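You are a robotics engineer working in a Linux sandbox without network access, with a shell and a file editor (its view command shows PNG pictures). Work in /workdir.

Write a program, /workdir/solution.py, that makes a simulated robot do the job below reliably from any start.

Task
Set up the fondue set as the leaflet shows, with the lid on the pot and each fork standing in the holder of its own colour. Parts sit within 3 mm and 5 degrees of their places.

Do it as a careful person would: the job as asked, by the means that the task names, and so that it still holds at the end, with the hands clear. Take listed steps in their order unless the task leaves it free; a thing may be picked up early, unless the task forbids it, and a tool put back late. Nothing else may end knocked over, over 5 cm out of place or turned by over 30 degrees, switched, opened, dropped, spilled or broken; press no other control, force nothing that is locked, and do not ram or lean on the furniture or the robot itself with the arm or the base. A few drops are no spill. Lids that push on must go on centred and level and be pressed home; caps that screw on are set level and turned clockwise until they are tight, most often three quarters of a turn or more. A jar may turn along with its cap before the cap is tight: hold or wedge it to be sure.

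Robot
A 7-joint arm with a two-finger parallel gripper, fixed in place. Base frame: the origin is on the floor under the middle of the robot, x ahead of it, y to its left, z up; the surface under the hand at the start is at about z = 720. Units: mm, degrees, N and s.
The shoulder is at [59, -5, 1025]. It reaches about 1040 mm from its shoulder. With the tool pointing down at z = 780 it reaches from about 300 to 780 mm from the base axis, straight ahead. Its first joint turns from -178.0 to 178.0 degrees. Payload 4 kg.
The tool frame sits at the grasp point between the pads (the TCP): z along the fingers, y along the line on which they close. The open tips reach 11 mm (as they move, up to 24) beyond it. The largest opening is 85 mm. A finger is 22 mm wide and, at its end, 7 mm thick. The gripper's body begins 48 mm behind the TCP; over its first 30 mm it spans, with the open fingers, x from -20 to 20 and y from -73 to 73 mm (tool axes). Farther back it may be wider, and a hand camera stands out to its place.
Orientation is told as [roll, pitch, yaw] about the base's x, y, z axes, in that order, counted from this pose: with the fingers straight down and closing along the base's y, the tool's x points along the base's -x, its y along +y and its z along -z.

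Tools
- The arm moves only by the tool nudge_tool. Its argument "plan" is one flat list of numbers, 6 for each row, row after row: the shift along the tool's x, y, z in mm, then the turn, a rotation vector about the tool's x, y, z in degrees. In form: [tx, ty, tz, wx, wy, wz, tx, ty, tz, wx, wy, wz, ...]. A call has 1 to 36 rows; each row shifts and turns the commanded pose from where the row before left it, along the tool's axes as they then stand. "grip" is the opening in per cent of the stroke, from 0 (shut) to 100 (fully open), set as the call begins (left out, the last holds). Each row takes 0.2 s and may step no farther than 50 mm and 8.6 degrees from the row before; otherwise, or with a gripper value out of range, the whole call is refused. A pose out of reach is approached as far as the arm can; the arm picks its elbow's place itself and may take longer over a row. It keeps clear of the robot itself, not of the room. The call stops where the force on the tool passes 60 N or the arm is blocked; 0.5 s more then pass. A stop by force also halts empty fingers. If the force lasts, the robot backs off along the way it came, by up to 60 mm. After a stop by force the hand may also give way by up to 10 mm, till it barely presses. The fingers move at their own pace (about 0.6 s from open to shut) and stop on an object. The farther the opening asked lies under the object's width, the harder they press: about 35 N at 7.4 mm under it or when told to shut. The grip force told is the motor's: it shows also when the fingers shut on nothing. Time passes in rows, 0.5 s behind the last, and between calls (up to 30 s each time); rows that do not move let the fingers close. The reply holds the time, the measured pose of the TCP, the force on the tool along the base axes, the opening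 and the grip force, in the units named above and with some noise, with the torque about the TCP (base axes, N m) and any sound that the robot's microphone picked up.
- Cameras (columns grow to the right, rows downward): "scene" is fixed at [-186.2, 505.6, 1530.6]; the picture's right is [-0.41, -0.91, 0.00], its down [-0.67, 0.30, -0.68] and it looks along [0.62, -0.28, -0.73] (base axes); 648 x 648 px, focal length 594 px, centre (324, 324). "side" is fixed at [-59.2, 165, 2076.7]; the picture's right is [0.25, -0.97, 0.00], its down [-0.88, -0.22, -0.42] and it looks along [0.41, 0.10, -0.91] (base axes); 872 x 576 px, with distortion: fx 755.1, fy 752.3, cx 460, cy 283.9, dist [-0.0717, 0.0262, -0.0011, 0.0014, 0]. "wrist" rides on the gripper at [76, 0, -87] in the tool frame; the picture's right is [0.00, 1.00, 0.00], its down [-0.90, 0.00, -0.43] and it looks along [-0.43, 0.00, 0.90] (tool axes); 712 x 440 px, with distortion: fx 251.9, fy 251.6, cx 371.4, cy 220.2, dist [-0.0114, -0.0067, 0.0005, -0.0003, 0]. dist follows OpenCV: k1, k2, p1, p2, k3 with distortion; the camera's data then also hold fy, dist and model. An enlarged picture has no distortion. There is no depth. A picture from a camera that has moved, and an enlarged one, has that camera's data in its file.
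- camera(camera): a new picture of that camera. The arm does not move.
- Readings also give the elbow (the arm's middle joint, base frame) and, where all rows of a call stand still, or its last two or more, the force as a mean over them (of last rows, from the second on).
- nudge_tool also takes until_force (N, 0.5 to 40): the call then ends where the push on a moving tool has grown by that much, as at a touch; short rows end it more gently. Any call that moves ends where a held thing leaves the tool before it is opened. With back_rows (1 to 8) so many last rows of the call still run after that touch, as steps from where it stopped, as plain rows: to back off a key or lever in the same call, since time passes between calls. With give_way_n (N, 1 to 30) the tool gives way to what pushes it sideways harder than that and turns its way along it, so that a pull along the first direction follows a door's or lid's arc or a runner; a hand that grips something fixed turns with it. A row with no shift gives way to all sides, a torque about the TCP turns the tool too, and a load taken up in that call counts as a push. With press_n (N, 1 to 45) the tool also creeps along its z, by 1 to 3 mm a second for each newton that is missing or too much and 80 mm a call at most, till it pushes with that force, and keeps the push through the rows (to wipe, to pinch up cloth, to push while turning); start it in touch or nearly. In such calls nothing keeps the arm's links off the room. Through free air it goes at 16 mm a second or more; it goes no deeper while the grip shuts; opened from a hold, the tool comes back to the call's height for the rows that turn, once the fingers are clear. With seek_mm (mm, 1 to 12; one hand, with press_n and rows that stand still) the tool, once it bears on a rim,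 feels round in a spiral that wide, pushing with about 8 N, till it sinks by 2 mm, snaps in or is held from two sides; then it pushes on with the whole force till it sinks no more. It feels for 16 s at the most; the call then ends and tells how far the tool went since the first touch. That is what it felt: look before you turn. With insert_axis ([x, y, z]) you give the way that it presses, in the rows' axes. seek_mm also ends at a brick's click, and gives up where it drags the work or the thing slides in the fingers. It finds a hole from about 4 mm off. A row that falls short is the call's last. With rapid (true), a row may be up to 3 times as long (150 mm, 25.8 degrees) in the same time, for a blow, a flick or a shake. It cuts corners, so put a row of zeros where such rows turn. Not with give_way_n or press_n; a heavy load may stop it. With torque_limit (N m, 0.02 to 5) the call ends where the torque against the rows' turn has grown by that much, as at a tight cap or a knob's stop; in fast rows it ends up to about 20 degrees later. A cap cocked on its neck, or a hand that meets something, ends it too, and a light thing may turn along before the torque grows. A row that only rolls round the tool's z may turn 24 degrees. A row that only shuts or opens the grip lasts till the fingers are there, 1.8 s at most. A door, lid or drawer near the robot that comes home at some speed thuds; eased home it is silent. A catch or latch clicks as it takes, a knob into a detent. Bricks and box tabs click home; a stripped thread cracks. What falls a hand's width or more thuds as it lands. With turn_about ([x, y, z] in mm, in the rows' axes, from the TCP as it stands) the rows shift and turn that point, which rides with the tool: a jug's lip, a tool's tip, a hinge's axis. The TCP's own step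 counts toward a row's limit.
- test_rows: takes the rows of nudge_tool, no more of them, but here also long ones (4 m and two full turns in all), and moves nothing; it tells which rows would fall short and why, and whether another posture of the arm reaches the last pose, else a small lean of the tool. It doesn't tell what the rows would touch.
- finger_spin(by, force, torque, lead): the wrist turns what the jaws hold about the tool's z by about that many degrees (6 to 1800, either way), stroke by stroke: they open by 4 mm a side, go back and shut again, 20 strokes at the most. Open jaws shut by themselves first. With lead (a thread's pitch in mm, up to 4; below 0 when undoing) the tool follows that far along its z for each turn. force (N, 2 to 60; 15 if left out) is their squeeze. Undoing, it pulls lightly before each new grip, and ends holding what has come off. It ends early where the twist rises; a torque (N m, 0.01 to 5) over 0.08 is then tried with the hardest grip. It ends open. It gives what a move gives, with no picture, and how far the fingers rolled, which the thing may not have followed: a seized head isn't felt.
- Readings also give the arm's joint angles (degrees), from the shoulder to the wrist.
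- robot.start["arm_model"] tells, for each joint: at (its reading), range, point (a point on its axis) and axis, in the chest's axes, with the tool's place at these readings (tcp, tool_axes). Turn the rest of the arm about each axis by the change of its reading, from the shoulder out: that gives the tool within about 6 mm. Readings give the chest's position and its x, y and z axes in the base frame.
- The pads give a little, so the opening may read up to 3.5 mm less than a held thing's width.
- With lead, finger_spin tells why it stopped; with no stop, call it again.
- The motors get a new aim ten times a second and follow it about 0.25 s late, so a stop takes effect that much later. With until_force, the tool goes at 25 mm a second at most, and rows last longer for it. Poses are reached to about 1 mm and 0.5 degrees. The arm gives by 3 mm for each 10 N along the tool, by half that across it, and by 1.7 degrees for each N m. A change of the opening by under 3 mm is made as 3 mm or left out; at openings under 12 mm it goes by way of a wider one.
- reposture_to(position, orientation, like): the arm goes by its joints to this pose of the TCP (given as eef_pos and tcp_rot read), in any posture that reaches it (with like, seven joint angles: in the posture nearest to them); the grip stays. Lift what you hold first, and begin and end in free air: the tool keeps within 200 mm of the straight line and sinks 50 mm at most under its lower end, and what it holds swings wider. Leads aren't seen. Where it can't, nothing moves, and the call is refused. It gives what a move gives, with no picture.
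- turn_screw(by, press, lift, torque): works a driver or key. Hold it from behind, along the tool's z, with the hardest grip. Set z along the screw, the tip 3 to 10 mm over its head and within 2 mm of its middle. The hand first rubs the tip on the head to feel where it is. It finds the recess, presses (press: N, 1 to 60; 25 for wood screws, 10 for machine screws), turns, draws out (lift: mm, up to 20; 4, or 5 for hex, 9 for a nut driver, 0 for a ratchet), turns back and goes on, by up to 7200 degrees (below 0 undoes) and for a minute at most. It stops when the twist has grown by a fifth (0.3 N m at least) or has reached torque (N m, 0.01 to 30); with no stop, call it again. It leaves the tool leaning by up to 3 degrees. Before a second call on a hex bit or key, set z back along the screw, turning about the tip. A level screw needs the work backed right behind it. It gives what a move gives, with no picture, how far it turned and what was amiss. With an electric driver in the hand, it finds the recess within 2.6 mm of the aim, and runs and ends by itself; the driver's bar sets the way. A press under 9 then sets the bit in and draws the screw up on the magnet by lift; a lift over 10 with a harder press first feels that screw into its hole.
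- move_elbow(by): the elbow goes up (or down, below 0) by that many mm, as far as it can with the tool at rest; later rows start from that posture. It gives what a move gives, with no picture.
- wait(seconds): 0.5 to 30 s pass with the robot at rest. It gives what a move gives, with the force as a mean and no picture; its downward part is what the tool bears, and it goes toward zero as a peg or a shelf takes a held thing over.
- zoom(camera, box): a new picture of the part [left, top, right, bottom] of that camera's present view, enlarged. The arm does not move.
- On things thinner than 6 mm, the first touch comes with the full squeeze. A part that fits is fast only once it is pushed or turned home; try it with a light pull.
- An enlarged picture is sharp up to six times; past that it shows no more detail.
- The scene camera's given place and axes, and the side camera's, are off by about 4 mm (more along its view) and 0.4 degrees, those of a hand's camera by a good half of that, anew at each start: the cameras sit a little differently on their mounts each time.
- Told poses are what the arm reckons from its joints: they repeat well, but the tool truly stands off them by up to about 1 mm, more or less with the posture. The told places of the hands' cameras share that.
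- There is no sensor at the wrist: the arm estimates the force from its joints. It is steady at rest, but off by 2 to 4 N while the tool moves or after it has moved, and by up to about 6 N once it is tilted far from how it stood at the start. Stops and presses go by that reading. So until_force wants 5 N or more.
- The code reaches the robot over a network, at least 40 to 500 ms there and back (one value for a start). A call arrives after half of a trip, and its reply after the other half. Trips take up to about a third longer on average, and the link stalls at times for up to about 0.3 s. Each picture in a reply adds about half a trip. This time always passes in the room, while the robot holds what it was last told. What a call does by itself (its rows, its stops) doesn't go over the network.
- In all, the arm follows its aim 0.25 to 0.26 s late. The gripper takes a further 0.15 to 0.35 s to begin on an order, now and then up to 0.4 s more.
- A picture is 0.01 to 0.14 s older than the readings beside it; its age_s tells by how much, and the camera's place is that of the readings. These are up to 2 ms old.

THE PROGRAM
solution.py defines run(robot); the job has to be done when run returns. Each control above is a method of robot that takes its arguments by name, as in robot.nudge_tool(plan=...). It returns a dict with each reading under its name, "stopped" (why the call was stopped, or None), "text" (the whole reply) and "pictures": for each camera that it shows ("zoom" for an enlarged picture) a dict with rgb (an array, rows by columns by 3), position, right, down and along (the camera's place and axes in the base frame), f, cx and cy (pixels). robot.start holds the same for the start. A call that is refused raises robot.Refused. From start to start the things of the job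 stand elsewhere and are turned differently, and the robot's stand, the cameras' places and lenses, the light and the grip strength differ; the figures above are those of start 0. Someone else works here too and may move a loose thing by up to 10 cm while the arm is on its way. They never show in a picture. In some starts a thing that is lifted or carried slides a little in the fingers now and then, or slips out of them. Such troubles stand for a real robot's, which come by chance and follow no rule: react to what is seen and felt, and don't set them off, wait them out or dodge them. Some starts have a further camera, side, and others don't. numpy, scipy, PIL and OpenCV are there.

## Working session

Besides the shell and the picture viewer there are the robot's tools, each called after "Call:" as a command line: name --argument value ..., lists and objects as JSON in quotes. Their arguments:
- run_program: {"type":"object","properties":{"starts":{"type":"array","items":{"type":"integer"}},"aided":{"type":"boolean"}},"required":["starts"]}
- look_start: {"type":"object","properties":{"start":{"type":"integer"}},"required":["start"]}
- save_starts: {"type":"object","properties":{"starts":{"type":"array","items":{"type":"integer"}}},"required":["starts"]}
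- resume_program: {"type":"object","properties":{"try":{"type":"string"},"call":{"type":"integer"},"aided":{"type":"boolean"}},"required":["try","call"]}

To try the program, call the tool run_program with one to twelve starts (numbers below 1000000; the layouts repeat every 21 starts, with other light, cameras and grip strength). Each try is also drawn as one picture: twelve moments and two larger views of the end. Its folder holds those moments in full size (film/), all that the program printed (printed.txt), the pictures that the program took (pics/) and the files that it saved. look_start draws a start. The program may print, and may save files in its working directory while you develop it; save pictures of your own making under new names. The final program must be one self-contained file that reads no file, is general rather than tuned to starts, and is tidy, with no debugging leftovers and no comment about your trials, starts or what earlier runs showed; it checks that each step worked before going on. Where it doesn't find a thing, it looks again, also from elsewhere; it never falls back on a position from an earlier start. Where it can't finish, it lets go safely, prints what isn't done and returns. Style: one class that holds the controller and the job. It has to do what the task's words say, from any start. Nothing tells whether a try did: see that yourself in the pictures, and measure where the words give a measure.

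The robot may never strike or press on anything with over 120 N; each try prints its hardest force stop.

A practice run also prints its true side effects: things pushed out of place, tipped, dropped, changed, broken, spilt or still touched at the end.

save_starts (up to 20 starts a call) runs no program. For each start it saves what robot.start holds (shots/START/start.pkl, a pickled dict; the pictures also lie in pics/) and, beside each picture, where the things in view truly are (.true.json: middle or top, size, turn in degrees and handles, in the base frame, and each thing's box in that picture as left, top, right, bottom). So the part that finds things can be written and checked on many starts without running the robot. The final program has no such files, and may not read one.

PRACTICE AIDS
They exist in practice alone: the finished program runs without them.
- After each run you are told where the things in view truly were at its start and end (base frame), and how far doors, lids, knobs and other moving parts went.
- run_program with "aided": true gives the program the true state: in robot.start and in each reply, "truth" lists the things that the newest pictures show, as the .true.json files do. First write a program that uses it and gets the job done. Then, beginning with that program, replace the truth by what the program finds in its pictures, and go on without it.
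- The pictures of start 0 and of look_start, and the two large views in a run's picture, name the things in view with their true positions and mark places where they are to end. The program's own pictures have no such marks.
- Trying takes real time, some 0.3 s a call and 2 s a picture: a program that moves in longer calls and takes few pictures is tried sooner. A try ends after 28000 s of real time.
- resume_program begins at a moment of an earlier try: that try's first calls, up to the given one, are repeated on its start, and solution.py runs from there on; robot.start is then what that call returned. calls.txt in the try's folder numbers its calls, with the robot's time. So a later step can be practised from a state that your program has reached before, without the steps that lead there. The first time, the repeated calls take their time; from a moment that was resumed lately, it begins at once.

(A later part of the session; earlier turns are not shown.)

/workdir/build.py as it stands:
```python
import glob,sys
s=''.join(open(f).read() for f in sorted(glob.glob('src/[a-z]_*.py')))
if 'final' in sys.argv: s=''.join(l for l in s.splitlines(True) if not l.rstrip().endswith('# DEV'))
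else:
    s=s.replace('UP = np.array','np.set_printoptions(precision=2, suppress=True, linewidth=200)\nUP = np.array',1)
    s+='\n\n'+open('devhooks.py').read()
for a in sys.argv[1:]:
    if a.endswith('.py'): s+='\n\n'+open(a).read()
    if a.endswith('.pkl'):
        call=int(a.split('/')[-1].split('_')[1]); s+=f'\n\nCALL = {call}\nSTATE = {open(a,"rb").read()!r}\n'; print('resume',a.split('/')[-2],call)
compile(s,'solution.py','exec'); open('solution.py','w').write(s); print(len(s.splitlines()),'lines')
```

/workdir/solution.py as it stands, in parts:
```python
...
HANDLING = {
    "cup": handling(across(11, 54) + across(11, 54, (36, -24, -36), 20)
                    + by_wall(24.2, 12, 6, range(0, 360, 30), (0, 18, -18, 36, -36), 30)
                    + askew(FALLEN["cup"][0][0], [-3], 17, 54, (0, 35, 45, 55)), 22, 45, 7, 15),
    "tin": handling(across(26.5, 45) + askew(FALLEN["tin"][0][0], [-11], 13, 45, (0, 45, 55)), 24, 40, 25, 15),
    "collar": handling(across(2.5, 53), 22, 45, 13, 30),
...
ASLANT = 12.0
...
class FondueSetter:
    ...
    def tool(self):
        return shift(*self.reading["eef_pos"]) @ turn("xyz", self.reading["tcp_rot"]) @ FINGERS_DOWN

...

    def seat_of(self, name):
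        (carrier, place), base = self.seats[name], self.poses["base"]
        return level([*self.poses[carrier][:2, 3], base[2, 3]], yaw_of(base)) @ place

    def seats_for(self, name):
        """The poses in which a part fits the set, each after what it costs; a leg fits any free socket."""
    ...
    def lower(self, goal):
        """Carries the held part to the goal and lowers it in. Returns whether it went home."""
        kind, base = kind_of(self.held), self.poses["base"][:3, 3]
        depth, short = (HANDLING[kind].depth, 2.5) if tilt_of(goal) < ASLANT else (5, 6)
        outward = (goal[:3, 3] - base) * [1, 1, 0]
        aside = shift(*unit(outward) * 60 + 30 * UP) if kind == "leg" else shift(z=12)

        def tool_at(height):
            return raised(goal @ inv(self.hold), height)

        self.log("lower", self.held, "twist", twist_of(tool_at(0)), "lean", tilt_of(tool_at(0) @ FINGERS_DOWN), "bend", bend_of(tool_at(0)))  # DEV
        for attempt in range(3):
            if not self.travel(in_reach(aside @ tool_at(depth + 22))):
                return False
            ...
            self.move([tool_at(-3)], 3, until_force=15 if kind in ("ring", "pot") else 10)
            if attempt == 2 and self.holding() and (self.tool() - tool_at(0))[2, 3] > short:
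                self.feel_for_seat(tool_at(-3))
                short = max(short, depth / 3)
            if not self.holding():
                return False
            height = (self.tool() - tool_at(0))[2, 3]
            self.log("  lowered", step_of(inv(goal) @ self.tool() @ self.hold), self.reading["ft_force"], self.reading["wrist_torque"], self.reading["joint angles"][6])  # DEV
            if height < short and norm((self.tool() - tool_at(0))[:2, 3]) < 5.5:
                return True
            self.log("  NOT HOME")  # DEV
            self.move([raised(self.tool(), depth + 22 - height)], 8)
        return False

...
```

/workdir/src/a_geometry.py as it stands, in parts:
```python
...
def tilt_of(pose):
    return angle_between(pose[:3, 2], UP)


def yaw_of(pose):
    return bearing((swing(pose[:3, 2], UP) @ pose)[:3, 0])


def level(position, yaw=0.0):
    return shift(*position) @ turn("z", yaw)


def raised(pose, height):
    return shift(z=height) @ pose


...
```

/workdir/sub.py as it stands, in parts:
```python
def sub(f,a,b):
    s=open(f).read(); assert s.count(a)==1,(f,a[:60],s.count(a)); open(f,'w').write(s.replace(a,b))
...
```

```bash
cd /workdir && cat src/b_models.py; sed 's/  */ /g' runs/037_start114/log.txt | awk '$1>358 && $1<460' | cut -c1-200 | head -60
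```

```text
# ---------------------------------------------------------------- the kit and the hand

TABLE = 720.0
UPRIGHT = turn("x", 90)
PLATE_RADIUS, PLATE_TOP = 117.9, 9.2
HOLDER_TOP = 59.0
HOLDERS = [level(102 * heading(a)) for a in (-50, -25, 0, 230, 205, 180)]
SOCKETS = [level(62 * heading(a) + PLATE_TOP * UP, a) for a in (270, 30, 150)]
POCKETS = [shift(0, y, 11) for y in (-52, 0, 52)]
BLOCK_HOLES = [shift(x, y, 46) for x in (-43, 0, 43) for y in (-22, 22)]
FORK_TINTS = ("red", "orange", "yellow", "green", "blue", "white")


def socket(frame, tint, length, width, height):
    walls = [box((s * length, s * (length + 4)), (-width - 4, width + 4), (0, height), tint, frame, False)
             for s in (-1, 1)]
    return walls + [box((-length, length), (s * width, s * (width + 4)), (0, height), tint, frame, False)
                    for s in (-1, 1)]


def fork_solids(tint):
    handle = [(0, 92), (4.1, 92), (6.1, 99.5), (6.55, 140), (6.45, 160), (4.5, 165), (0, 165)]
    return [lathe(handle, tint), tube(0, 2.35, 21, 92), tube(0, 3.1, 0, 23, seen=False)]


SOLIDS = {
    "base": [tube(0, PLATE_RADIUS, 0, PLATE_TOP, "iron"),
             lathe([(27.4, PLATE_TOP), (31.9, PLATE_TOP), (31.9, 16.2), (29.5, 16.2), (27.4, 14)], "iron"),
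             *[lathe([(4, PLATE_TOP), (8.9, PLATE_TOP), (8.9, HOLDER_TOP), (6.55, HOLDER_TOP), (4, 56)], None, at)
               for at in HOLDERS],
             *[wall for at in SOCKETS for wall in socket(at, None, 8.2, 5.2, 18)]],
    "cup": [lathe([(0, 0), (25.5, 0), (27, 1.5), (27, 26.5), (25.5, 27.8), (24, 27.8), (24, 3.5), (0, 3.5)])],
    "tin": [lathe([(0, 0), (20.8, 0), (22.6, 2.6), (22.6, 33.4), (20.8, 36.2), (0, 36.2)]),
            tube(0, 18.35, 36.2, 36.5, "gel")],
    "collar": [lathe([(23, 0), (26.7, 0), (26.7, 9.8), (25, 17.2), (12, 17.2), (12, 13), (23, 13)], "brass"),
               *[tube(0, 2.15, 17.2, 17.3, None, level(18.3 * heading(a))) for a in range(0, 360, 30)]],
    "leg": [prism([(-6.4, 0), (6.4, 0), (8, 2), (8, 20), (13, 32), (23.5, 48), (25.5, 62), (18.5, 76), (18.5, 85),
                   (1.5, 85), (4, 77), (12, 62), (10, 48), (-1.5, 32), (-8, 20), (-8, 2)], 5, "iron", UPRIGHT),
            lathe([(0, 85), (3.5, 85), (3.5, 93.7), (1, 98), (0, 98)], "iron", shift(10))],
    "ring": [lathe([(51.4, 0), (64.5, 0), (64.5, 9.8), (53.6, 9.8), (51.4, 7.6)], "iron"),
             *[tube(4, 10.3, 0, 10, "iron", level(72 * heading(a))) for a in (30, 150, 270)]],
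    "pot": [lathe([(0, 6), (58.5, 6), (63, 12), (65.5, 35), (66, 62), (63, 62), (62.5, 35), (60, 13), (0, 13)]),
            tube(0, 50.5, 0, 6), tube(0, 52, 13, 13.5, "cream", seen=False),
            *[prism([(64, -17.5), (83, -14.5), (86, -11.5), (86, 11.5), (83, 14.5), (64, 17.5)], 3.7, "red",
                    level(49.8 * UP, a)) for a in (0, 180)]],
    "lid": [lathe([(0, 6), (66, 6), (66, 9), (50, 14), (20, 18), (0, 18)], "red"), tube(0, 61, 0, 6),
            lathe([(0, 18), (8, 18), (8, 27), (14.8, 29), (14.8, 37.5), (12.5, 40.6), (0, 40.6)], "iron")],
    "rack": [box((-30, 30), (-75, 75), (0, 10.5), "wood"),
             *[wall for at in POCKETS for wall in socket(at, None, 8.8, 5.8, 14)]],
    "block": [box((-60, 60), (-36, 36), (0, 46), "wood"), *[tube(0, 4.2, 0, 0.1, None, at) for at in BLOCK_HOLES]],
    "leaflet": [box((-210, 210), (0, 25), (0, 1), "paper"), box((-210, 210), (-25, 0), (0, 1), "table", seen=False),
                box((-210, 210), (0, 2), (0, 320), None, turn("x", -22), False)],
    "fork": fork_solids(None),
    **{tint + " fork": fork_solids(tint) for tint in FORK_TINTS},
}
LEGS = ("first leg", "second leg", "third leg")
FORKS = tuple(tint + " fork" for tint in FORK_TINTS)
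SOLIDS.update(dict.fromkeys(LEGS, SOLIDS["leg"]))
STOCK = {"rack": "leg", "block": "fork"}

# How a thing is looked for on the table: the height of its telling face, and the turn after which it repeats.
FACES = {"base": (PLATE_TOP, 0), "cup": (28, 0), "tin": (36, 0), "collar": (17, 30), "ring": (10, 120),
         "pot": (58, 180), "lid": (9, 0), "rack": (10.5, 180), "block": (46, 180), "leaflet": (1, 360)}

# Hue and its tolerance, range of saturation, and range of brightness against the table's.
TINTS = {"table": (140, 35, 0.14, 0.45, -9, 9), "iron": (0, 180, 0, 0.22, -9, -0.4),
         "paper": (0, 180, 0, 0.12, -0.45, 9), "white": (0, 180, 0, 0.15, -0.8, 9),
         "cream": (-68, 40, 0.06, 0.3, -0.6, 9), "wood": (-58, 25, 0.17, 0.6, -1.3, 9),
         "brass": (-78, 22, 0.3, 9, -9, 9), "gel": (166, 20, 0.3, 9, -9, 9),
         "red": (-2, 19, 0.3, 9, -9, 9), "orange": (-42, 20, 0.3, 9, -9, 9), "yellow": (-82, 19, 0.45, 9, -9, 9),
         "green": (-146, 30, 0.25, 9, -9, 9), "blue": (122, 22, 0.38, 9, -9, 9)}
TABLE_CHROMA = np.array([-0.20, 0.17])

MOUNT = shift(75.6, 0, -87.4) @ turn("zy", [90, -25.5])
SHOULDER = np.array([60.0, 0.0, 1025.0])
UPPER_ARM, FOREARM, WRIST_LENGTH = 420.8, 314.3, 309.5
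FULL_OPENING = 85.0

HAND_BODY = [box((-20, 20), (-42, 42), (-100, -48)), tube(0, 40, -320, -100)]
HAND_FITTINGS = [box((-56, -30), (-18, 18), (-123, -84)), box((38, 80), (-46, 46), (-168, -140)),
                 box((62, 99), (-20, 20), (-117, -82))]


def finger_reach(opening):
    """How far the tips stand beyond the TCP."""
    return np.sqrt(57.15 ** 2 - (opening / 2 - 6.2) ** 2) - 33.15


@lru_cache(maxsize=None)
def hand_solids(opening):
    h, t = opening / 2, finger_reach(opening)
    knuckle = np.array([60 + 0.17 * opening, -68 - 0.29 * opening])
    pad = [(h, t), (h + 7, t), (h + 7, t - 6), (h + 13, t - 8), (h + 13, t - 38), (h, t - 38)]
    link = [(h + 1, t - 38), (h + 14, t - 38), (h + 32, t - 47), knuckle, knuckle - [8, 8], (30, -96), (6, -72)]
    sides = [turn("xz", [90, 90 * sign]) for sign in (-1, 1)]
    return HAND_BODY + [prism(part, half, None, side) for side in sides for part, half in ((pad, 11), (link, 16))]


@lru_cache(maxsize=None)
def hand_cloud(opening):
    points = cloud_of(hand_solids(opening) + HAND_FITTINGS)
    return np.vstack([thinned(points[points[:, 2] > -45], 4.0), thinned(points[points[:, 2] <= -45], 8.0)])


@lru_cache(maxsize=None)
def thing_cloud(kind):
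    return thinned(cloud_of(SOLIDS[kind]), 3.0)


def kind_of(name):
    return name.split()[-1]


def thinned(points, cell):
    return points[np.unique(np.floor(points / cell), axis=0, return_index=True)[1]]


def grasp_of(pose, width, cost=0.0):
    """The tool's pose in a part's frame, the part's width there, and how much this grasp is a makeshift."""
    return SimpleNamespace(pose=pose, width=width, cost=cost)


def pinch(point, yaw, lean, width, cost=0.0, frame=np.eye(4)):
    """A grasp with the lowest corner of the fingertips at the height of the point."""
    tips = np.array(point) + 11 * abs(np.sin(np.radians(lean))) * UP
    return grasp_of(frame @ hand_pose(tips, yaw, lean) @ shift(z=-finger_reach(width)), width, cost)


def across(tips, width, leans=(0, 12, 24, -12), cost=0.0):
    return [pinch(tips * UP, yaw, lean, width, cost) for yaw in range(0, 360, 15) for lean in leans]


def by_wall(radius, tips, width, angles, leans, cost=0.0):
    return [pinch(radius * heading(a) + tips * UP, a + side, lean, width, cost)
            for a in angles for side in (-90, 90) for lean in leans]


def lying(height, frame):
    """A part's pose on its side, with its top toward -x and the origin of the frame at that height."""
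    return shift(z=height) @ turn("y", -90) @ inv(frame)


def askew(rest, places, tips, width, leans, cost=0.0):
    """Grasps of a lying part that lean toward its top, so that the hand can set it upright."""
    return [pinch([x + min(lean / 4, 7.5), 0, tips], yaw, sign * lean, width, cost, inv(rest))
            for x in places for yaw, sign in ((0, -1), (180, 1)) for lean in leans]


def handling(grasps, margin, standoff, depth, spin):
    """How a part is handled: its grasps, how much wider the fingers open for them and from how far they
    approach, how deep the part goes into its seat, and the turn after which it fits the seat again.
    """
    return SimpleNamespace(grasps=grasps, margin=margin, standoff=standoff, depth=depth, spin=spin)


# The poses in which a part may lie after a fall, and the height of its outline there.
FALLEN = {"cup": [(lying(27, shift(z=17)), 27)], "tin": [(lying(22.6, shift(z=31)), 22.6)],
          "fork": [(lying(6.5, shift(z=135)), 6.5)],
          "leg": [(lying(height, shift(17.75, 0, 55) @ turn("zy", angles)), face) for angles, height, face in
                  (((-90, 8), 5, 10), ((90, 8), 5, 10), ((0, 8), 20.4, 21), ((180, 15), 7.4, 19))]}


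def leg_grasps():
    """By the top, best with the camera inside the bow, where it sees the foot; a lying leg by its middle or an end."""
    grasps = [grasp_of(hand_pose([12, 0, 84], 0, -lean), 10) for lean in (0, 10, 20, 30)]
    grasps += [grasp_of(hand_pose([12, 0, 84], 180, lean), 10, 45) for lean in (0, 20, 30)]
    leans = (-30, -15, 0, 25, 35, 45, 55)
    for (flat, _), (on_edge, _), side in zip(FALLEN["leg"][:2], FALLEN["leg"][2:], (-90, 90)):
        grasps += askew(flat, [0], 1.5, 14, leans) + askew(lying(5, level(11 * UP, side)), [0], 1.5, 16, leans[:5], 10)
        grasps += askew(lying(5, shift(8.6, 0, 36) @ turn("zy", [side, 32])), [0], 1.5, 13, (-45, -25, 25, 45), 20)
        grasps += askew(on_edge, [0], 3, 10, leans) + askew(on_edge, [-25, 40], 3, 10, leans, 10)
    return grasps


HANDLING = {
    "cup": handling(across(11, 54) + across(11, 54, (36, -24, -36), 20)
                    + by_wall(24.2, 12, 6, range(0, 360, 30), (0, 18, -18, 36, -36), 30)
                    + askew(FALLEN["cup"][0][0], [-3], 17, 54, (0, 35, 45, 55)), 22, 45, 7, 15),
    "tin": handling(across(26.5, 45) + askew(FALLEN["tin"][0][0], [-11], 13, 45, (0, 45, 55)), 24, 40, 25, 15),
    "collar": handling(across(2.5, 53), 22, 45, 13, 30),
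    "leg": handling(leg_grasps(), 18, 55, 18, 360),
    "ring": handling(by_wall(66.2, 1.3, 32, (30, 150, 270), (-12, 0, 12))
                     + by_wall(58, 1.3, 14, (90, 210, 330), (-12, 0, 12), 40), 20, 45, 13, 120),
    "pot": handling(by_wall(64.3, 31, 5, [*range(40, 141, 10), *range(220, 321, 10)], (-24, -12, 0, 12, 24)),
                    25, 60, 6, 180),
    "lid": handling(across(22, 30), 26, 45, 6, 15),
    "fork": handling(across(128, 13, [0]) + askew(FALLEN["fork"][0][0], [0, -18, 18], 1.2, 13, (0, 22, 34, 46))
                     + askew(FALLEN["fork"][0][0], [60, 80, 100], 1.2, 5, (0, -25, -45), 10), 15, 60, 50, 15),
}

# What centres each part, and the part's pose from there, its height counted from the table.
SEATS = {"cup": ("base", shift(z=PLATE_TOP)), "tin": ("cup", shift(z=12.7)), "collar": ("tin", shift(z=36.5)),
         **{name: ("base", at) for name, at in zip(LEGS, SOCKETS[1:] + SOCKETS[:1])},
         "ring": ("base", shift(z=94.2)), "pot": ("ring", level(98.2 * UP, 90)), "lid": ("pot", shift(z=154.2))}


 359.5 #173 STOP stopped in row 11: the force on the tool changed by as much as was ask [469.8, 446.4, 826.2] [0.6, -0.1, -0.6] 9.9
 376.9 #174 seek clock: 376.9
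 378.4 #175 STOP stopped in row 4: the force on the tool changed by as much as was aske [468.3, 448.7, 825.4] [-0.2, -0.2, -1.2] 9.9
 378.4 #175 lowered [ 3.72 -0.76 3.95 -0.63 -0.2 0.64] [-0.2, -0.2, -1.2] [0.09, 0.06, -0.23] 52.6
 382.0 #178 fit second leg [-2.34 0.26 -0.02 0.35 1.68 -0.26] support 0.79
 382.0 #178 UNSEATED second leg [ 1.38 -0.51 3.88 -0.38 1.52 0.37] 
 382.0 #178 grasp second leg twist -122.57 lean 1.57 bend 61.43 width 10 cost 0.0
 392.5 #181 fit second leg [-2.42 0.65 -0.14 0.57 -0.22 0.26] support 0.54
 392.5 #181 
 399.2 #184 gripped 9.9 [ 0.53 0.24 -0.04 0.1 -0.2 0.18] [1.2, -1.5, 0.4] 43.9
 400.9 #186 hold firm [ 0.42 -0.6 0.59 -0.35 0.38 -0.06] foot [ 0.97 -0.1 0.51] [0.45 0.51 0.5 0.5 0.39 0.42 0.41] 9.9
 400.9 #186 
 400.9 #186 lower second leg twist -122.72 lean 0.68 bend 58.63
 400.9 #186 way second leg 40 0
 406.4 #190 hold firm [ 0.52 -0.14 0.99 -0.1 0.36 -0.06] foot [ 1.05 -0.01 0.92] [0.54 0.56 0.55 0.56 0.3 0.31 0.34] 9.9
 406.4 #190 
 406.4 #191 fit base [ 0.72 -0.94 0.41 0.08 0.02 -0.08] support 0.69
 413.1 #193 STOP stopped in row 11: the force on the tool changed by as much as was ask [469.3, 445.1, 816.3] [2.7, 0.6, 1.7] 9.9
 413.1 #193 lowered [-0.58 0.04 2.09 0.06 0.22 -0.31] [2.7, 0.6, 1.7] [-0.21, 0.51, 0.07] -114.5
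 416.6 #196 fit second leg [ 0.03 -0.22 -0.04 -0.08 0.72 -0.24] support 0.61
 416.6 #196 placed second leg [-0.56 -0.17 2.12 -0.08 0.89 -0.55] 
 416.6 #196 grasp third leg twist 164.14 lean 14.82 bend 55.87 width 10 cost 0.0
 431.5 #200 fit third leg [ 0.23 -0.81 0.05 0.1 0.19 0.18] support 0.59
 431.5 #200 
 438.2 #203 gripped 9.9 [-0.39 0.02 -0.81 0.02 -0.37 -0.12] [-1.2, -0.8, 1.0] 43.7
 439.9 #205 hold firm [-0.18 -0.13 -0.56 -0.01 0.19 0.13] foot [ 0.05 -0.06 -0.65] [0.56 0.57 0.57 0.56 0.44 0.41 0.4 ] 9.9
 439.9 #205 
 439.9 #205 lower third leg twist 4.26 lean 20.56 bend 77.61
 439.9 #205 way third leg 60 -30
 450.0 #209 hold firm [-0.18 -0.16 -0.4 -0.25 0.03 -0.43] foot [-0.15 -0.07 -0.42] [0.65 0.68 0.67 0.66 0.54 0.44 0.32] 9.9
 450.0 #209 
 450.0 #210 fit base [-0.52 1.01 -0.14 -0.03 -0.02 -0.03] support 0.69
 456.6 #212 lowered [ 0.24 0.03 -0.3 0.07 -0.07 -0.25] [0.5, -3.9, 5.5] [0.06, 0.16, -0.12] 10.9
```

```bash
cd /workdir && ls runs/037_start114 | head -50; cat ev.sh; cat runs/037_start114/printed.txt | tail -40; sed 's/  */ /g' runs/037_start114/log.txt | awk '$1>456 && $1<640' | cut -c1-200 | grep -E "lowered|placed|fit base|NOT|STOP"
```

```text
calls.txt
d001_base.jpg
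d001_base.pkl
d002_calib.jpg
d002_calib.pkl
d003_calib.jpg
d003_calib.pkl
d004_calib.jpg
d004_calib.pkl
d005_calib.jpg
d005_calib.pkl
d006_calib.jpg
d006_calib.pkl
d007_survey.jpg
d007_survey.pkl
d008_survey.jpg
d008_survey.pkl
d009_survey.jpg
d009_survey.pkl
d010_survey.jpg
d010_survey.pkl
d011_survey.jpg
d011_survey.pkl
d012_legs.jpg
d012_legs.pkl
d013_legs.jpg
d013_legs.pkl
d014_forks.jpg
d014_forks.pkl
d015_forks.jpg
d015_forks.pkl
d016_forks.jpg
d016_forks.pkl
d017_cup.jpg
d017_cup.pkl
d018_held_cup.jpg
d018_held_cup.pkl
d019_held_cup.jpg
d019_held_cup.pkl
d020_held_cup.jpg
d020_held_cup.pkl
d021_base.jpg
d021_base.pkl
d022_cup.jpg
d022_cup.pkl
d023_tin.jpg
d023_tin.pkl
d024_held_tin.jpg
d024_held_tin.pkl
d025_held_tin.jpg
#!/bin/bash
# notable events of a run
for d in $(ls -d runs/$1*); do echo "== $d $(grep -c ' placed ' $d/log.txt) placed"; grep -E "${2:-MOVED|SLID|LOST|STOP|SHORT|route|OFF|UNSURE|NOT HOME}" $d/log.txt | sed 's/  */ /g' | cut -c1-${3:-170}; done
The fondue set is set up.
 456.6 #212 lowered [ 0.24 0.03 -0.3 0.07 -0.07 -0.25] [0.5, -3.9, 5.5] [0.06, 0.16, -0.12] 10.9
 460.6 #215 placed third leg [ 0.25 -0.22 0.04 -0.05 1.94 0.91] 
 486.0 #228 fit base [ 0.56 -0.27 0.39 -0.02 0.03 -0. ] support 0.68
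 492.4 #230 lowered [-0.11 0.08 -0.07 -0.1 0.19 0.03] [0.6, -0.8, 2.5] [0.2, 0.18, 0.08] -20.4
 496.7 #233 placed ring [-0.05 -0.03 -0.16 0.28 0.14 -0. ] 
 525.8 #246 fit base [-0.11 0.03 -0.53 0. 0.04 0.03] support 0.73
 531.7 #248 lowered [ 0.58 -0.48 0.39 -0.26 0.12 0.14] [3.1, -0.3, -1.8] [0.22, 0.74, -0.07] 3.7
 536.2 #251 placed pot [ 0.76 -0.2 0.3 -0.19 0.15 0.96] 
 555.0 #259 STOP stopped in row 8: the held thing left the tool; the commanded pose is [515.8, 152.0, 915.5] [0.7, -0.1, -1.0] 0.0
 605.2 #284 fit base [-0.09 -0.25 0.17 0.07 -0.01 -0.09] support 0.79
 611.0 #286 lowered [ 0.57 -0.49 -0.11 0.11 -0.12 0.11] [1.2, -1.4, 3.6] [0.06, 0.43, 0.08] 12.7
 614.6 #289 placed lid [ 0.43 -0.69 0.12 -0.1 0.09 0.11] 
 636.1 #302 fit base [-0.23 0.2 0.19 -0.04 -0.02 0.11] support 0.75
```

```bash
cd /workdir && for r in runs/034_* runs/037_*; do echo "$r: $(grep -c 'NOT HOME' $r/log.txt) $(sed 's/  */ /g' $r/log.txt | grep -A0 -E 'placed (first|second|third) leg' | sed 's/.*leg \[//; s/\].*//' | awk '{printf "%s ", $3}')"; done
```

```text
runs/034_start100: 0 
runs/034_start101: 0 -1.21  2.16  -0.51 
runs/034_start102: 2 2.24  -0.72  2.12 
runs/034_start103: 0 -1.45  -0.14  -0.97 
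runs/034_start105: 0 0.08  0.18  -0.4 
runs/034_start106: 0 -0.61  -0.63  -0.46 
runs/034_start107: 0 -0.57  -0.73  0.38 
runs/034_start108: 0 -0.54  -0.45  -0.41 
runs/034_start109: 0 -0.42  -0.18  0.14 
runs/034_start110: 0 -0.59  -0.5  -0.5 
runs/034_start111: 0 -0.58  0.71  -0.9 
runs/034_start112: 0 0.45  -0.64  -0.29 
runs/037_start113: 0 -0.84  2.58  -0.14 
runs/037_start114: 6 0.28  2.12  0.04 
runs/037_start115: 0 -0.76  -0.7  -1.05 
runs/037_start116: 0 -1.  -0.17  -1. 
runs/037_start117: 0 -0.32  -0.06  0.15 
runs/037_start118: 0 -0.54  -0.79  0.34 
runs/037_start119: 0 -1.25  -0.3  -0.7 
runs/037_start120: 0 0.02  0.83  -0.58 
runs/037_start121: 0 -1.22  -0.77  -0.1 
runs/037_start122: 0 -0.55  -0.04  -0.48 
runs/037_start123: 0 -0.33  -0.22  -0.59 
runs/037_start124: 0 -0.71  0.15  -0.34 
```

```bash
cd /workdir && cat devhooks.py | head -120; head -5 runs/037_start114/calls.txt | cut -c1-300; grep -ihE "sound|click|thud" runs/037_*/log.txt runs/034_*/log.txt | head -20
```

```text
class Counted:
    def __init__(self, robot, n=0):
        self._r, self.n = robot, n
    def __getattr__(self, k):
        a = getattr(self._r, k)
        if k in ("start", "Refused"):
            return a
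        def call(**kw):
            self.n += 1
            return a(**kw)
        return call


class Dev(FondueSetter):
    KEEP = ("mount", "lens", "table_colour", "poses", "homes", "seats", "done", "held", "grasp", "first_hold", "hold", "known")
    def __init__(self, robot):
        self.shots, self.known, self.truth, self.job = 0, {}, [], None
        super().__init__(Counted(robot))

    def log(self, *words):
        print(f"{self.reading['clock']:6.1f} #{self.robot.n}", *[np.round(w, 2) if isinstance(w, (float, np.ndarray, np.floating)) else w for w in words], file=open("log.txt", "a"))

    def checkpoint(self, name, tag="try"):
        self.job = name
        pickle.dump({k: getattr(self, k) for k in self.KEEP} | dict(job=name, extra={k: v for k, v in vars(self).items() if k.startswith("last_")}), open(f"state_{self.robot.n}_{tag}_{name.replace(' ', '_')}.pkl", "wb"))

    def draw(self, tag, views, items):
        for view in views:
            self.shots += 1
            im = (255 * (view.rgb / 255.) ** 0.7).astype(np.uint8)
            for name, pose in items:
                points = visible_edges(SOLIDS[name], pose, view.camera[:3, 3], view.hand)[0]
                pixels, inside = project(view, points)
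                for u in pixels[inside]:
                    cv2.circle(im, tuple(int(round(c * 16)) for c in u), 8, (255, 0, 255), -1, cv2.LINE_AA, 4)
            stem = f"d{self.shots:03d}_{tag.replace(' ', '_')}"
            cv2.imwrite(stem + ".jpg", im[..., ::-1])
            pickle.dump(dict(picture={**view.picture, 'rgb': cv2.imencode('.png', view.rgb)[1]}, camera=view.camera, tool=view.tool, width=view.width, items=items, poses=dict(self.poses), table=self.table_colour, truth=view.truth), open(stem + ".pkl", "wb"))

    def word(self, name):
        return name.split()[0] + " fondue fork" if kind_of(name) == "fork" else kind_of(name)

    def truly(self, name):
        rows = [t for t in self.truth if t["name"].endswith(self.word(name))]
        if rows and name in self.poses:
            pose = self.tool() @ self.hold if name == self.held else self.poses[name]
            mid = apply(pose, [0, -8.9, 5]) if name == "ring" else middle_of(name, pose)
            mid = middle_of(name, pose) if name != "ring" else min((apply(pose @ turn("z", a), [0, -8.9, 5]) for a in (0, 120, 240)), key=lambda p: norm(p - rows[0]["centre"]))
            t = min(rows, key=lambda t: norm(t["centre"] - mid))
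            off = t['centre'] - mid
            local = f" in tool {np.round(off @ self.tool()[:3, :3], 1)}" if name == self.held else ""
            return f"TRUE-mine {np.round(off, 1)}{local} tilt {t['tilt']}/{tilt_of(pose):.1f}" + (" OFF" if norm(off) > 4 else "")
        return ""

    def true_places(self, name):
        return [(t["centre"], t["tilt"]) for t in self.truth if t["name"].endswith(self.word(name))]

    def seen(self, reply, view, picture):
        view.picture, view.width = picture, self.width()
        view.truth = self.truth = reply.get("truth", [])
        for t in self.truth:
            old = self.known.setdefault(t["name"], [])
            if all(norm(np.subtract(t["centre"], c)) > 3 for c in old):
                mine = self.job and t["name"].endswith(self.word(self.job)) and (self.held or getattr(self, "just", 0))
                if len(old) >= (3 if "leg" in t["name"] else 1) and not mine:
                    self.log("   MOVED", t["name"], old[-1], "->", t["centre"], "tilt", t["tilt"], "job", self.job, "tcp", self.reading["eef_pos"])
                old.append(t["centre"])

    def let_go(self):
        self.just = 1
        try:
            return super().let_go()
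        finally:
            self.just = 0


def resumed(robot, path, cls=Dev):
    """A controller with the state of an earlier try."""
    state = pickle.loads(path)
    robot.start["pictures"] = robot.camera(camera="wrist")["pictures"]
    j = cls(robot)
    vars(j).update(state.pop("extra", {}))
    vars(j).update(state)
    j.robot.n = CALL + 1
    j.reading = j.robot.wait(seconds=0.5)
    return j


def run(robot):
    Dev(robot).run()
1 1.4 s nudge_tool
2 3.0 s nudge_tool
3 9.3 s reposture_to
4 11.9 s nudge_tool
5 12.3 s camera
```

```bash
cd /workdir && for r in runs/034_* runs/037_*; do echo "$r"; sed 's/  */ /g' $r/log.txt | awk '/ lower /{name=$4" "$5} /lowered/{ if (name ~ /leg/) print "   ", name, $0}' | cut -c1-130; done
```

```text
runs/034_start100
runs/034_start101
    first leg  241.2 #108 lowered [ 0.18 0.71 -1.15 0.13 -0.26 -0.29] [0.7, -1.1, 4.6] [0.21, 0.21, 0.05] -39.3
    second leg  275.3 #126 lowered [ 0.22 0.13 2.01 0. -0.05 0. ] [-4.2, -3.0, 12.9] [0.01, -0.09, 0.04] 79.2
    third leg  313.8 #145 lowered [ 1.19 0.43 -0.57 0.11 -0.57 0.17] [-3.6, -4.5, 5.0] [0.25, 0.11, -0.02] -141.3
runs/034_start102
    first leg  249.5 #107 lowered [0.53 0.12 2.24 0.03 0.01 0.02] [-4.7, -0.6, 8.9] [-0.09, 0.01, 0.19] -40.3
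    second leg  285.9 #125 lowered [ 0.42 -0.38 -0.68 -0.36 0.09 0.08] [0.5, 1.0, 4.5] [-0.16, -0.31, 0.2] 76.8
    third leg  468.3 #186 lowered [ 0.34 -2.89 -0.05 0.36 -0.15 0.08] [-1.9, 0.4, 2.3] [0.1, -0.11, 0.31] -109.5
    third leg  523.1 #209 lowered [-0.66 0.64 3.81 0.1 0.53 -0.33] [-1.7, 1.3, 2.0] [-0.23, 0.13, 0.01] -64.8
    third leg  537.5 #217 lowered [-0.33 0.07 3.4 0.2 0.42 0.28] [-1.4, 1.5, 1.7] [-0.1, 0.09, 0.08] -66.1
    third leg  571.1 #227 lowered [-0.54 -0.02 1.87 0.91 1.46 1.06] [-0.7, 0.7, 0.4] [-0.08, 0.06, -0.02] -68.5
runs/034_start103
    first leg  321.0 #141 lowered [ 1.16 0.92 -1.32 0.25 -0.12 -0.36] [2.5, -2.0, 3.7] [-0.02, -0.08, 0.34] -46.1
    second leg  410.4 #179 lowered [ 0.6 0.04 -0.26 0.15 -0. 0.05] [-2.0, -0.6, 5.9] [-0.01, 0.11, 0.24] 72.7
    third leg  449.1 #197 lowered [ 1.12 0.38 -0.94 -0.02 -0.2 -0.13] [0.2, -3.8, 5.8] [0.07, 0.38, 0.04] -144.6
runs/034_start105
    first leg  240.5 #101 lowered [1.21 0.11 0.13 0.05 0.03 0.07] [-3.0, -0.1, 2.7] [-0.27, -0.38, 0.1] -73.2
    second leg  276.2 #119 lowered [0.97 0.01 0.02 0.21 0.07 0.08] [-3.4, -2.0, 2.7] [0.26, -0.47, 0.23] 47.8
    third leg  316.8 #137 lowered [ 0.36 -0.26 -0.4 -0.11 -0.31 -0.12] [-1.0, -1.9, -1.5] [0.1, -0.04, 0.29] -8.2
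runs/034_start106
    first leg  212.3 #101 lowered [ 0.55 0.14 -0.81 -0.08 0.05 0.23] [0.6, -0.7, 4.1] [0.0, 0.39, 0.04] -56.8
    second leg  245.1 #120 lowered [ 0.37 -0.22 -0.8 -0.25 -0.08 -0.02] [0.7, -0.8, 4.5] [-0.04, 0.43, 0.1] 64.6
    third leg  281.5 #138 lowered [-0.7 -0.24 -0.56 -0.05 0.21 -0.46] [2.6, -0.1, 1.1] [-0.07, 0.75, 0.01] 0.7
runs/034_start107
    first leg  197.7 #103 lowered [ 0.74 -0.22 -0.7 -0.15 -0.28 -0.15] [-0.3, -0.8, 5.0] [-0.03, 0.1, 0.08] -44.0
    second leg  227.6 #122 lowered [ 0.65 0.02 -0.9 -0.26 -0.43 0.02] [2.4, 1.3, 3.7] [0.09, 0.11, -0.12] 74.6
    third leg  260.4 #140 lowered [ 0.88 0.38 0.46 -0.1 -0.25 -0.15] [0.5, -2.3, 7.1] [0.13, 0.42, -0.25] -142.5
runs/034_start108
    first leg  190.6 #103 lowered [ 0.38 0.16 -0.69 0. 0.19 0.14] [0.9, -0.3, 3.3] [-0.2, 0.14, 0.09] -51.3
    second leg  219.3 #122 lowered [ 0.54 -0.26 -0.55 -0.09 -0.02 0.16] [0.5, 0.8, 5.9] [-0.32, 0.11, 0.21] 68.2
    third leg  251.8 #140 lowered [-0.03 0.08 -0.52 0.19 0.04 0.1 ] [-1.9, -1.5, 4.5] [-0.08, -0.05, 0.22] 3.8
runs/034_start109
    first leg  204.8 #101 lowered [ 0.24 -0.29 -0.56 0.15 -0.07 0.11] [-1.5, -0.6, 1.4] [-0.27, 0.0, 0.0] -53.2
    second leg  236.7 #120 lowered [ 0.76 -0.03 -0.34 0.24 -0.02 0.03] [-1.6, -0.9, 3.4] [-0.22, 0.04, -0.14] 69.4
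    third leg  274.5 #139 lowered [ 0.24 -0.05 -0.25 0.01 -0.07 -0.01] [-2.5, -1.9, 5.4] [0.1, 0.0, 0.03] 12.8
runs/034_start110
    first leg  237.5 #102 lowered [ 0.44 0.82 -0.72 0.19 -0.05 -0.26] [-0.7, -1.3, 3.0] [-0.2, 0.27, 0.01] -15.1
    second leg  275.9 #121 lowered [ 0.61 -0.48 -0.54 -0.23 -0.09 0.17] [-0.4, 4.1, 2.3] [-0.4, 0.26, 0.08] 100.7
    third leg  316.1 #139 lowered [ 1.12 -0.36 -0.52 0.01 -0.13 0.31] [-0.9, -0.8, 3.0] [-0.13, 0.16, 0.06] -123.6
runs/034_start111
    first leg  196.6 #103 lowered [ 0.45 0.25 -0.5 -0.1 0.07 0.03] [1.7, -2.0, 3.0] [0.22, 0.33, -0.06] -42.4
    second leg  239.0 #123 lowered [-0.16 -0.16 0.7 0.16 -0.25 0.36] [0.8, -1.2, 0.2] [0.17, 0.31, -0.09] -84.1
    third leg  278.3 #142 lowered [-0.16 0.35 -0.88 0.02 -0.09 0.03] [-0.6, -2.4, 2.7] [0.2, 0.14, -0.18] 34.7
runs/034_start112
    first leg  240.3 #103 lowered [ 0.57 0.13 0.33 -0.09 0.03 -0.04] [1.2, -1.8, 5.0] [-0.18, 0.25, 0.15] -52.2
    second leg  278.0 #122 lowered [ 0.36 -0.29 -0.62 -0.11 0.33 0.13] [-0.5, -1.3, 5.1] [-0.28, 0.05, 0.19] 68.7
    third leg  320.2 #140 lowered [ 0.14 0.42 -0.36 0.03 -0.13 -0.01] [-2.6, -1.4, 8.0] [-0.06, -0.12, 0.1] 10.9
runs/037_start113
    first leg  205.5 #108 lowered [ 0.23 -0.29 -0.77 -0.11 0.34 -0.12] [1.6, 3.8, 3.4] [-0.28, 0.32, -0.04] -45.7
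    second leg  233.8 #126 lowered [ 0.11 0.2 2.49 -0.06 0.37 0.06] [0.6, 1.7, 1.9] [-0.36, 0.34, 0.19] 72.6
    third leg  266.3 #144 lowered [ 0.22 0.32 -0.11 -0.11 0.12 0.01] [-2.5, -0.9, 6.3] [0.14, 0.16, 0.1] 9.8
runs/037_start114
    first leg  218.7 #102 lowered [ 0.47 0.68 3.25 0.08 0.28 -0.12] [-2.4, -2.3, 9.8] [-0.14, 0.1, 0.14] -63.8
    first leg  233.1 #111 lowered [-0.03 0.01 3.47 -0.15 0.26 -0.08] [-0.3, 0.5, 1.7] [-0.22, 0.25, -0.03] -63.7
    first leg  265.1 #121 lowered [ 3.98 0.14 2.87 0.51 -0.25 0.13] [-0.8, -1.8, -0.2] [0.23, 0.1, 0.33] -63.5
    first leg  299.2 #139 lowered [-0.71 0.21 0.24 0.22 0.11 0.05] [0.8, -1.4, 5.3] [-0.03, 0.4, -0.03] 112.4
    second leg  333.1 #157 lowered [ 0.84 -0.52 3.91 -0.14 0.01 -0.02] [-0.1, 0.0, 0.5] [0.09, 0.18, 0.0] 52.9
    second leg  346.3 #165 lowered [ 1.03 -0.58 3.68 0.17 0.21 0.3 ] [0.0, 1.0, 0.2] [0.23, 0.07, 0.06] 53.2
    second leg  378.4 #175 lowered [ 3.72 -0.76 3.95 -0.63 -0.2 0.64] [-0.2, -0.2, -1.2] [0.09, 0.06, -0.23] 52.6
    second leg  413.1 #193 lowered [-0.58 0.04 2.09 0.06 0.22 -0.31] [2.7, 0.6, 1.7] [-0.21, 0.51, 0.07] -114.5
    third leg  456.6 #212 lowered [ 0.24 0.03 -0.3 0.07 -0.07 -0.25] [0.5, -3.9, 5.5] [0.06, 0.16, -0.12] 10.9
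runs/037_start115
    first leg  194.4 #104 lowered [ 0.91 0.01 -0.89 -0.09 -0.05 -0. ] [-0.6, 1.3, 3.1] [-0.35, -0.05, -0.08] -44.2
    second leg  223.1 #122 lowered [ 0.84 0.44 -0.63 -0.03 -0.21 0.43] [3.1, 0.8, 2.4] [0.08, 0.36, 0.0] 74.8
    third leg  256.0 #141 lowered [ 1.14 -0.3 -1.01 -0.01 -0.3 -0.11] [-0.6, -1.3, 5.3] [-0.05, 0.37, -0.03] -144.0
runs/037_start116
    first leg  280.1 #124 lowered [ 1.02 -0.06 -0.95 0.15 0.06 -0.38] [-1.4, -0.8, 3.9] [-0.46, -0.08, 0.05] -42.5
    second leg  313.9 #142 lowered [ 0.74 0.16 -0.21 0.17 -0.13 -0.14] [-0.9, -0.7, 6.0] [-0.19, 0.02, 0.03] 76.7
    third leg  351.5 #160 lowered [ 1.44 -0.1 -0.94 -0.07 -0.2 0.02] [-3.2, -1.0, 6.3] [-0.42, 0.04, 0.22] -141.0
runs/037_start117
    first leg  182.6 #102 lowered [ 1.09 0.11 -0.29 0.04 -0.12 0.25] [-2.1, 0.3, 3.7] [-0.14, 0.05, -0.03] -45.1
    second leg  210.5 #120 lowered [ 0.27 0.35 -0.27 0.15 0.22 -0.14] [0.1, -0.9, 4.6] [0.07, 0.01, -0.01] 73.1
    third leg  241.7 #139 lowered [ 0.64 0.63 0.17 0.1 -0.38 0.01] [-2.2, -1.5, 5.6] [-0.27, -0.04, 0.15] -145.0
runs/037_start118
    first leg  204.8 #101 lowered [ 0.69 0.64 -0.4 0.01 -0.22 0.06] [-0.5, -2.6, 2.6] [0.14, -0.1, 0.49] -63.6
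    second leg  233.1 #119 lowered [ 0.38 0.04 -0.96 -0.04 -0.28 -0. ] [-2.8, 0.6, 3.6] [-0.02, -0.15, 0.15] 59.3
    third leg  268.9 #138 lowered [ 0. -0.11 0.05 -0.01 -0.13 -0.11] [-0.1, -2.3, 5.5] [-0.19, 0.12, 0.21] 2.5
runs/037_start119
    first leg  197.4 #101 lowered [-0.15 -0.38 -1.24 -0.23 0.39 -0.05] [-0.8, -0.7, 5.1] [0.06, 0.03, 0.11] 121.0
    second leg  233.5 #120 lowered [-0.28 -0.27 -0.29 -0.1 0.15 -0.21] [1.7, 1.2, 5.2] [-0.33, 0.37, 0.15] -99.3
    third leg  272.2 #139 lowered [ 0.51 0.04 -0.79 0.03 -0.02 -0.32] [0.0, 0.8, 2.2] [-0.2, 0.03, 0.23] 18.1
runs/037_start120
    first leg  251.0 #117 lowered [ 0.21 0.41 -0.09 -0.01 0.2 0.02] [-0.7, -0.9, 5.6] [-0.17, 0.15, 0.09] -59.8
    second leg  282.7 #135 lowered [ 0.08 -0.24 0.61 -0.03 0.18 0.22] [-2.4, -0.9, 8.6] [-0.33, -0.07, 0.04] 60.6
    third leg  320.5 #153 lowered [ 0.6 -0.18 -0.63 -0.21 0.09 0.01] [-0.9, -0.5, 6.1] [-0.15, 0.08, 0.1] 0.4
runs/037_start121
    first leg  212.6 #103 lowered [ 0.67 0.67 -1.2 0.11 0.15 0.16] [-1.5, -1.5, 3.0] [0.07, -0.05, 0.02] -55.6
    second leg  241.9 #121 lowered [ 0.78 -0.54 -0.75 -0.22 -0.12 -0.14] [-0.1, 0.2, 5.0] [0.23, 0.21, 0.09] 63.2
    third leg  276.9 #139 lowered [ 0.49 0.53 -0.08 0.09 0.02 0.19] [0.9, -0.5, 5.3] [-0.02, 0.15, 0.13] 0.3
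runs/037_start122
    first leg  320.4 #145 lowered [-1.24 0.91 0.8 -0.01 0.4 0.25] [0.2, 1.5, 8.4] [-0.25, 0.21, 0.04] -97.6
    first leg  374.5 #168 lowered [ 0.32 0.54 -0.56 0.32 0.07 -0.08] [0.1, 0.0, 4.3] [-0.07, 0.14, -0.08] 135.1
    second leg  406.2 #186 lowered [ 1. 0.17 -0.18 0.18 -0.37 -0.04] [-0.2, 2.4, 3.0] [0.06, 0.17, 0.03] 84.5
    third leg  439.0 #204 lowered [ 1.41 0.13 -0.44 -0.02 -0.07 -0.19] [-1.8, -1.4, 3.0] [-0.38, 0.26, 0.01] -138.0
runs/037_start123
    first leg  191.6 #102 lowered [-0.05 0.01 -0.32 0.11 0.22 -0.09] [-0.5, -0.9, 4.0] [0.14, -0.09, 0.08] 124.5
    second leg  227.3 #121 lowered [ 0.41 -0. -0.2 0.08 0.06 -0.05] [-0.5, -0.8, 3.8] [0.17, 0.12, 0.02] -96.7
    third leg  266.5 #141 lowered [ 0.59 0.22 -0.65 0.09 -0.3 0.06] [-1.1, -1.9, 5.7] [0.31, 0.09, -0.07] 22.9
runs/037_start124
    first leg  229.2 #103 lowered [ 0.27 0.8 -0.79 0.1 0.13 -0.16] [1.5, 0.6, 5.2] [-0.25, 0.37, -0.08] -46.8
    second leg  263.4 #121 lowered [ 0.46 -0.28 -0.02 -0.03 -0.02 0.09] [-1.9, 0.2, 6.4] [-0.18, -0.03, 0.12] 72.1
    third leg  299.4 #138 lowered [ 1.29 0.67 -0.31 -0.12 -0.5 0.06] [-3.8, -3.2, 5.6] [-0.23, 0.17, 0.01] -144.1
```

```bash
cd /workdir && ls runs/037_start113 | grep -vE "^d[0-9]{3}_|^state_"; for r in runs/034_* runs/037_*; do echo "$r $(sed 's/  */ /g' $r/log.txt | grep -E 'placed (cup|tin|collar|ring|pot|lid)' | sed 's/.* placed //; s/\[ /[/' | awk '{printf "%s %s %s | ", $1, $2, $3}')"; done
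```

```text
calls.txt
film
film.png
joints.txt
log.txt
pics
printed.txt
solution.py
runs/034_start100 
runs/034_start101 cup [0.61 -0.55 | tin [0.43 -0.36 | collar [0.37 -0.52 | ring [0.07 -0.04 | pot [-0.28 0.53 | lid [1.11 -0.39 | 
runs/034_start102 cup [0.44 0.44 | tin [0.54 -0.29 | collar [-0.11 -0.65 | ring [-0.3 -0.32 | pot [-0.42 0.47 | lid [-0.41 -0.25 | 
runs/034_start103 cup [0.85 -0.43 | tin [0.98 -0.39 | collar [0.04 0.09 | ring [-0.18 0.17 | pot [-0.41 0.2 | lid [0.85 -0.59 | 
runs/034_start105 cup [-0.39 0.79 | tin [-0.08 -0.87 | collar [0.44 0.92 | ring [-0.14 0.1 | pot [0.88 -0.14 | lid [0.06 -0.28 | 
runs/034_start106 cup [0.69 0.26 | tin [0.56 -0.24 | collar [0.01 -0.3 | ring [0.29 -0.57 | pot [-0.83 0.38 | lid [0.46 0.42 | 
runs/034_start107 cup [0.59 -0.73 | tin [0.4 -0.09 | collar [0.74 0.07 | ring [-0.44 0.31 | pot [-0.58 -0.07 | lid [0.44 0.03 | 
runs/034_start108 cup [0.53 -0.64 | tin [0.96 0.71 | collar [-0.23 0.28 | ring [0.59 -0.05 | pot [0.18 0.37 | lid [0.6 -0.42 | 
runs/034_start109 cup [-0.15 0.76 | tin [0.78 0.63 | collar [0.88 0.66 | ring [0.13 -0.14 | pot [0.46 -0.31 | lid [0.49 -0.22 | 
runs/034_start110 cup [0.08 0.3 | tin [0.71 -0.05 | collar [0.37 -0.3 | ring [0.65 -0.41 | pot [0.28 0.25 | lid [0.33 0.01 | 
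runs/034_start111 cup [0.44 0.47 | tin [0.23 0.21 | collar [0.06 0.25 | ring [0.29 0.06 | pot [-0.06 0.38 | lid [0.6 -0.11 | 
runs/034_start112 cup [0.54 0.87 | tin [0.09 -0.19 | collar [1.12 0.04 | ring [0.44 -0.17 | pot [-0.29 0.39 | lid [0.27 0.16 | 
runs/037_start113 cup [0.58 -0.24 | tin [-0.04 -0.63 | collar [0.66 -1. | ring [-0.67 0.67 | pot [-0.58 0.13 | lid [0. 0.16 | 
runs/037_start114 cup [0.75 0.47 | tin [0.29 0.27 | collar [0.89 0.13 | ring [-0.05 -0.03 | pot [0.76 -0.2 | lid [0.43 -0.69 | 
runs/037_start115 cup [0.73 -0.54 | tin [0.31 -0.21 | collar [0.07 0.95 | ring [-0.04 0.06 | pot [0.1 -0.21 | lid [0.16 -0.13 | 
runs/037_start116 cup [0.39 -0.14 | tin [0.45 0.07 | collar [-0.04 -0.22 | ring [-0.21 0.2 | pot [0.24 0.45 | lid [0.95 -0.13 | 
runs/037_start117 cup [0.77 0.15 | tin [0.27 0.35 | collar [0.57 0.06 | ring [0.25 0.09 | pot [-0.18 0.19 | lid [0.08 -0.07 | 
runs/037_start118 cup [0.11 -0.54 | tin [-0.09 0.08 | collar [0.76 -0.36 | ring [0.22 -0.63 | pot [0.69 -0.14 | lid [-0.52 0.26 | 
runs/037_start119 cup [-0.2 0.02 | tin [0.1 0.16 | collar [0.62 -0.1 | ring [-0.27 0.09 | pot [-1.04 -0.16 | lid [0.28 0.53 | 
runs/037_start120 cup [0.81 -0.1 | tin [0.47 -0.19 | collar [0.33 -0.02 | ring [0.09 -0.08 | pot [0.33 -0.23 | lid [0.11 -0.46 | 
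runs/037_start121 cup [-0.05 -0.17 | tin [0.61 0.42 | collar [-0.53 -0.42 | ring [0.37 0.76 | pot [-0.02 -0.01 | lid [0.32 0.03 | 
runs/037_start122 cup [0.68 -0.3 | tin [0.48 -0.59 | collar [-0.14 -0.13 | ring [0.17 -0.49 | pot [0.39 0.49 | lid [-0.34 0.14 | 
runs/037_start123 cup [-0.03 -0.61 | tin [-1.02 -0.61 | collar [0.82 0.09 | ring [-0.09 -0.2 | pot [-0.79 0.44 | lid [0.48 -0.23 | 
runs/037_start124 cup [0.76 -0.4 | tin [-0.39 0.29 | collar [0.44 -0.02 | ring [0.08 -0.02 | pot [-0.24 0.05 | lid [-0.15 0.27 | 
```

```bash
cd /workdir && cp -r src src_v2 && cat sub.py && python3 - <<'EOF'
from sub import *
sub(j, '''        depth, short = (HANDLING[kind].depth, 2.5) if tilt_of(goal) < ASLANT else (5, 6)
''', '''        depth = HANDLING[kind].depth if tilt_of(goal) < ASLANT else 5
        short = np.clip(depth / 2 - 3.5, 2.5, 6) if tilt_of(goal) < ASLANT else 6
''')
sub(j, '''            if height < short and norm((self.tool() - tool_at(0))[:2, 3]) < 5.5:
                return True
''', '''            if height < short and norm((self.tool() - tool_at(0))[:2, 3]) < 5.5:
                self.hold = inv(self.tool()) @ raised(self.tool() @ self.hold, -max(height, 0))
                return True
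''')
sub(j, '''        """Carries the held part to the goal and lowers it in. Returns whether it went home."""
''', '''        """Carries the held part to the goal and lowers it in. Returns whether it went home.

        A part that has slid in the fingers touches the bottom of a deep seat a little early.
        """
''')
sub(j, '''    def seat_of(self, name):
        (carrier, place), base = self.seats[name], self.poses["base"]
        return level([*self.poses[carrier][:2, 3], base[2, 3]], yaw_of(base)) @ place
''', '''    def seat_of(self, name):
        """A part's place on its carrier, drawn toward the middle of the base so that offsets do not add up."""
        (carrier, place), base = self.seats[name], self.poses["base"]
        return level([*(self.poses[carrier] + base)[:2, 3] / 2, base[2, 3]], yaw_of(base)) @ place
''')
EOF
python3 build.py && python3 -c "import ast;ast.parse(open('solution.py').read())"; grep -n "def raised" -A4 src/a_geometry.py
```

```text
def sub(f,a,b):
    s=open(f).read(); assert s.count(a)==1,(f,a[:60],s.count(a)); open(f,'w').write(s.replace(a,b))
def between(f,a,b,new):
    s=open(f).read(); i=s.index(a); j=s.index(b,i); open(f,'w').write(s[:i]+new+s[j:])
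g,m,v,j='src/a_geometry.py','src/b_models.py','src/c_vision.py','src/d_job.py'
1758 lines
90:def raised(pose, height):
91-    return shift(z=height) @ pose
92-
93-
94-FINGERS_DOWN = turn("y", 180)
```

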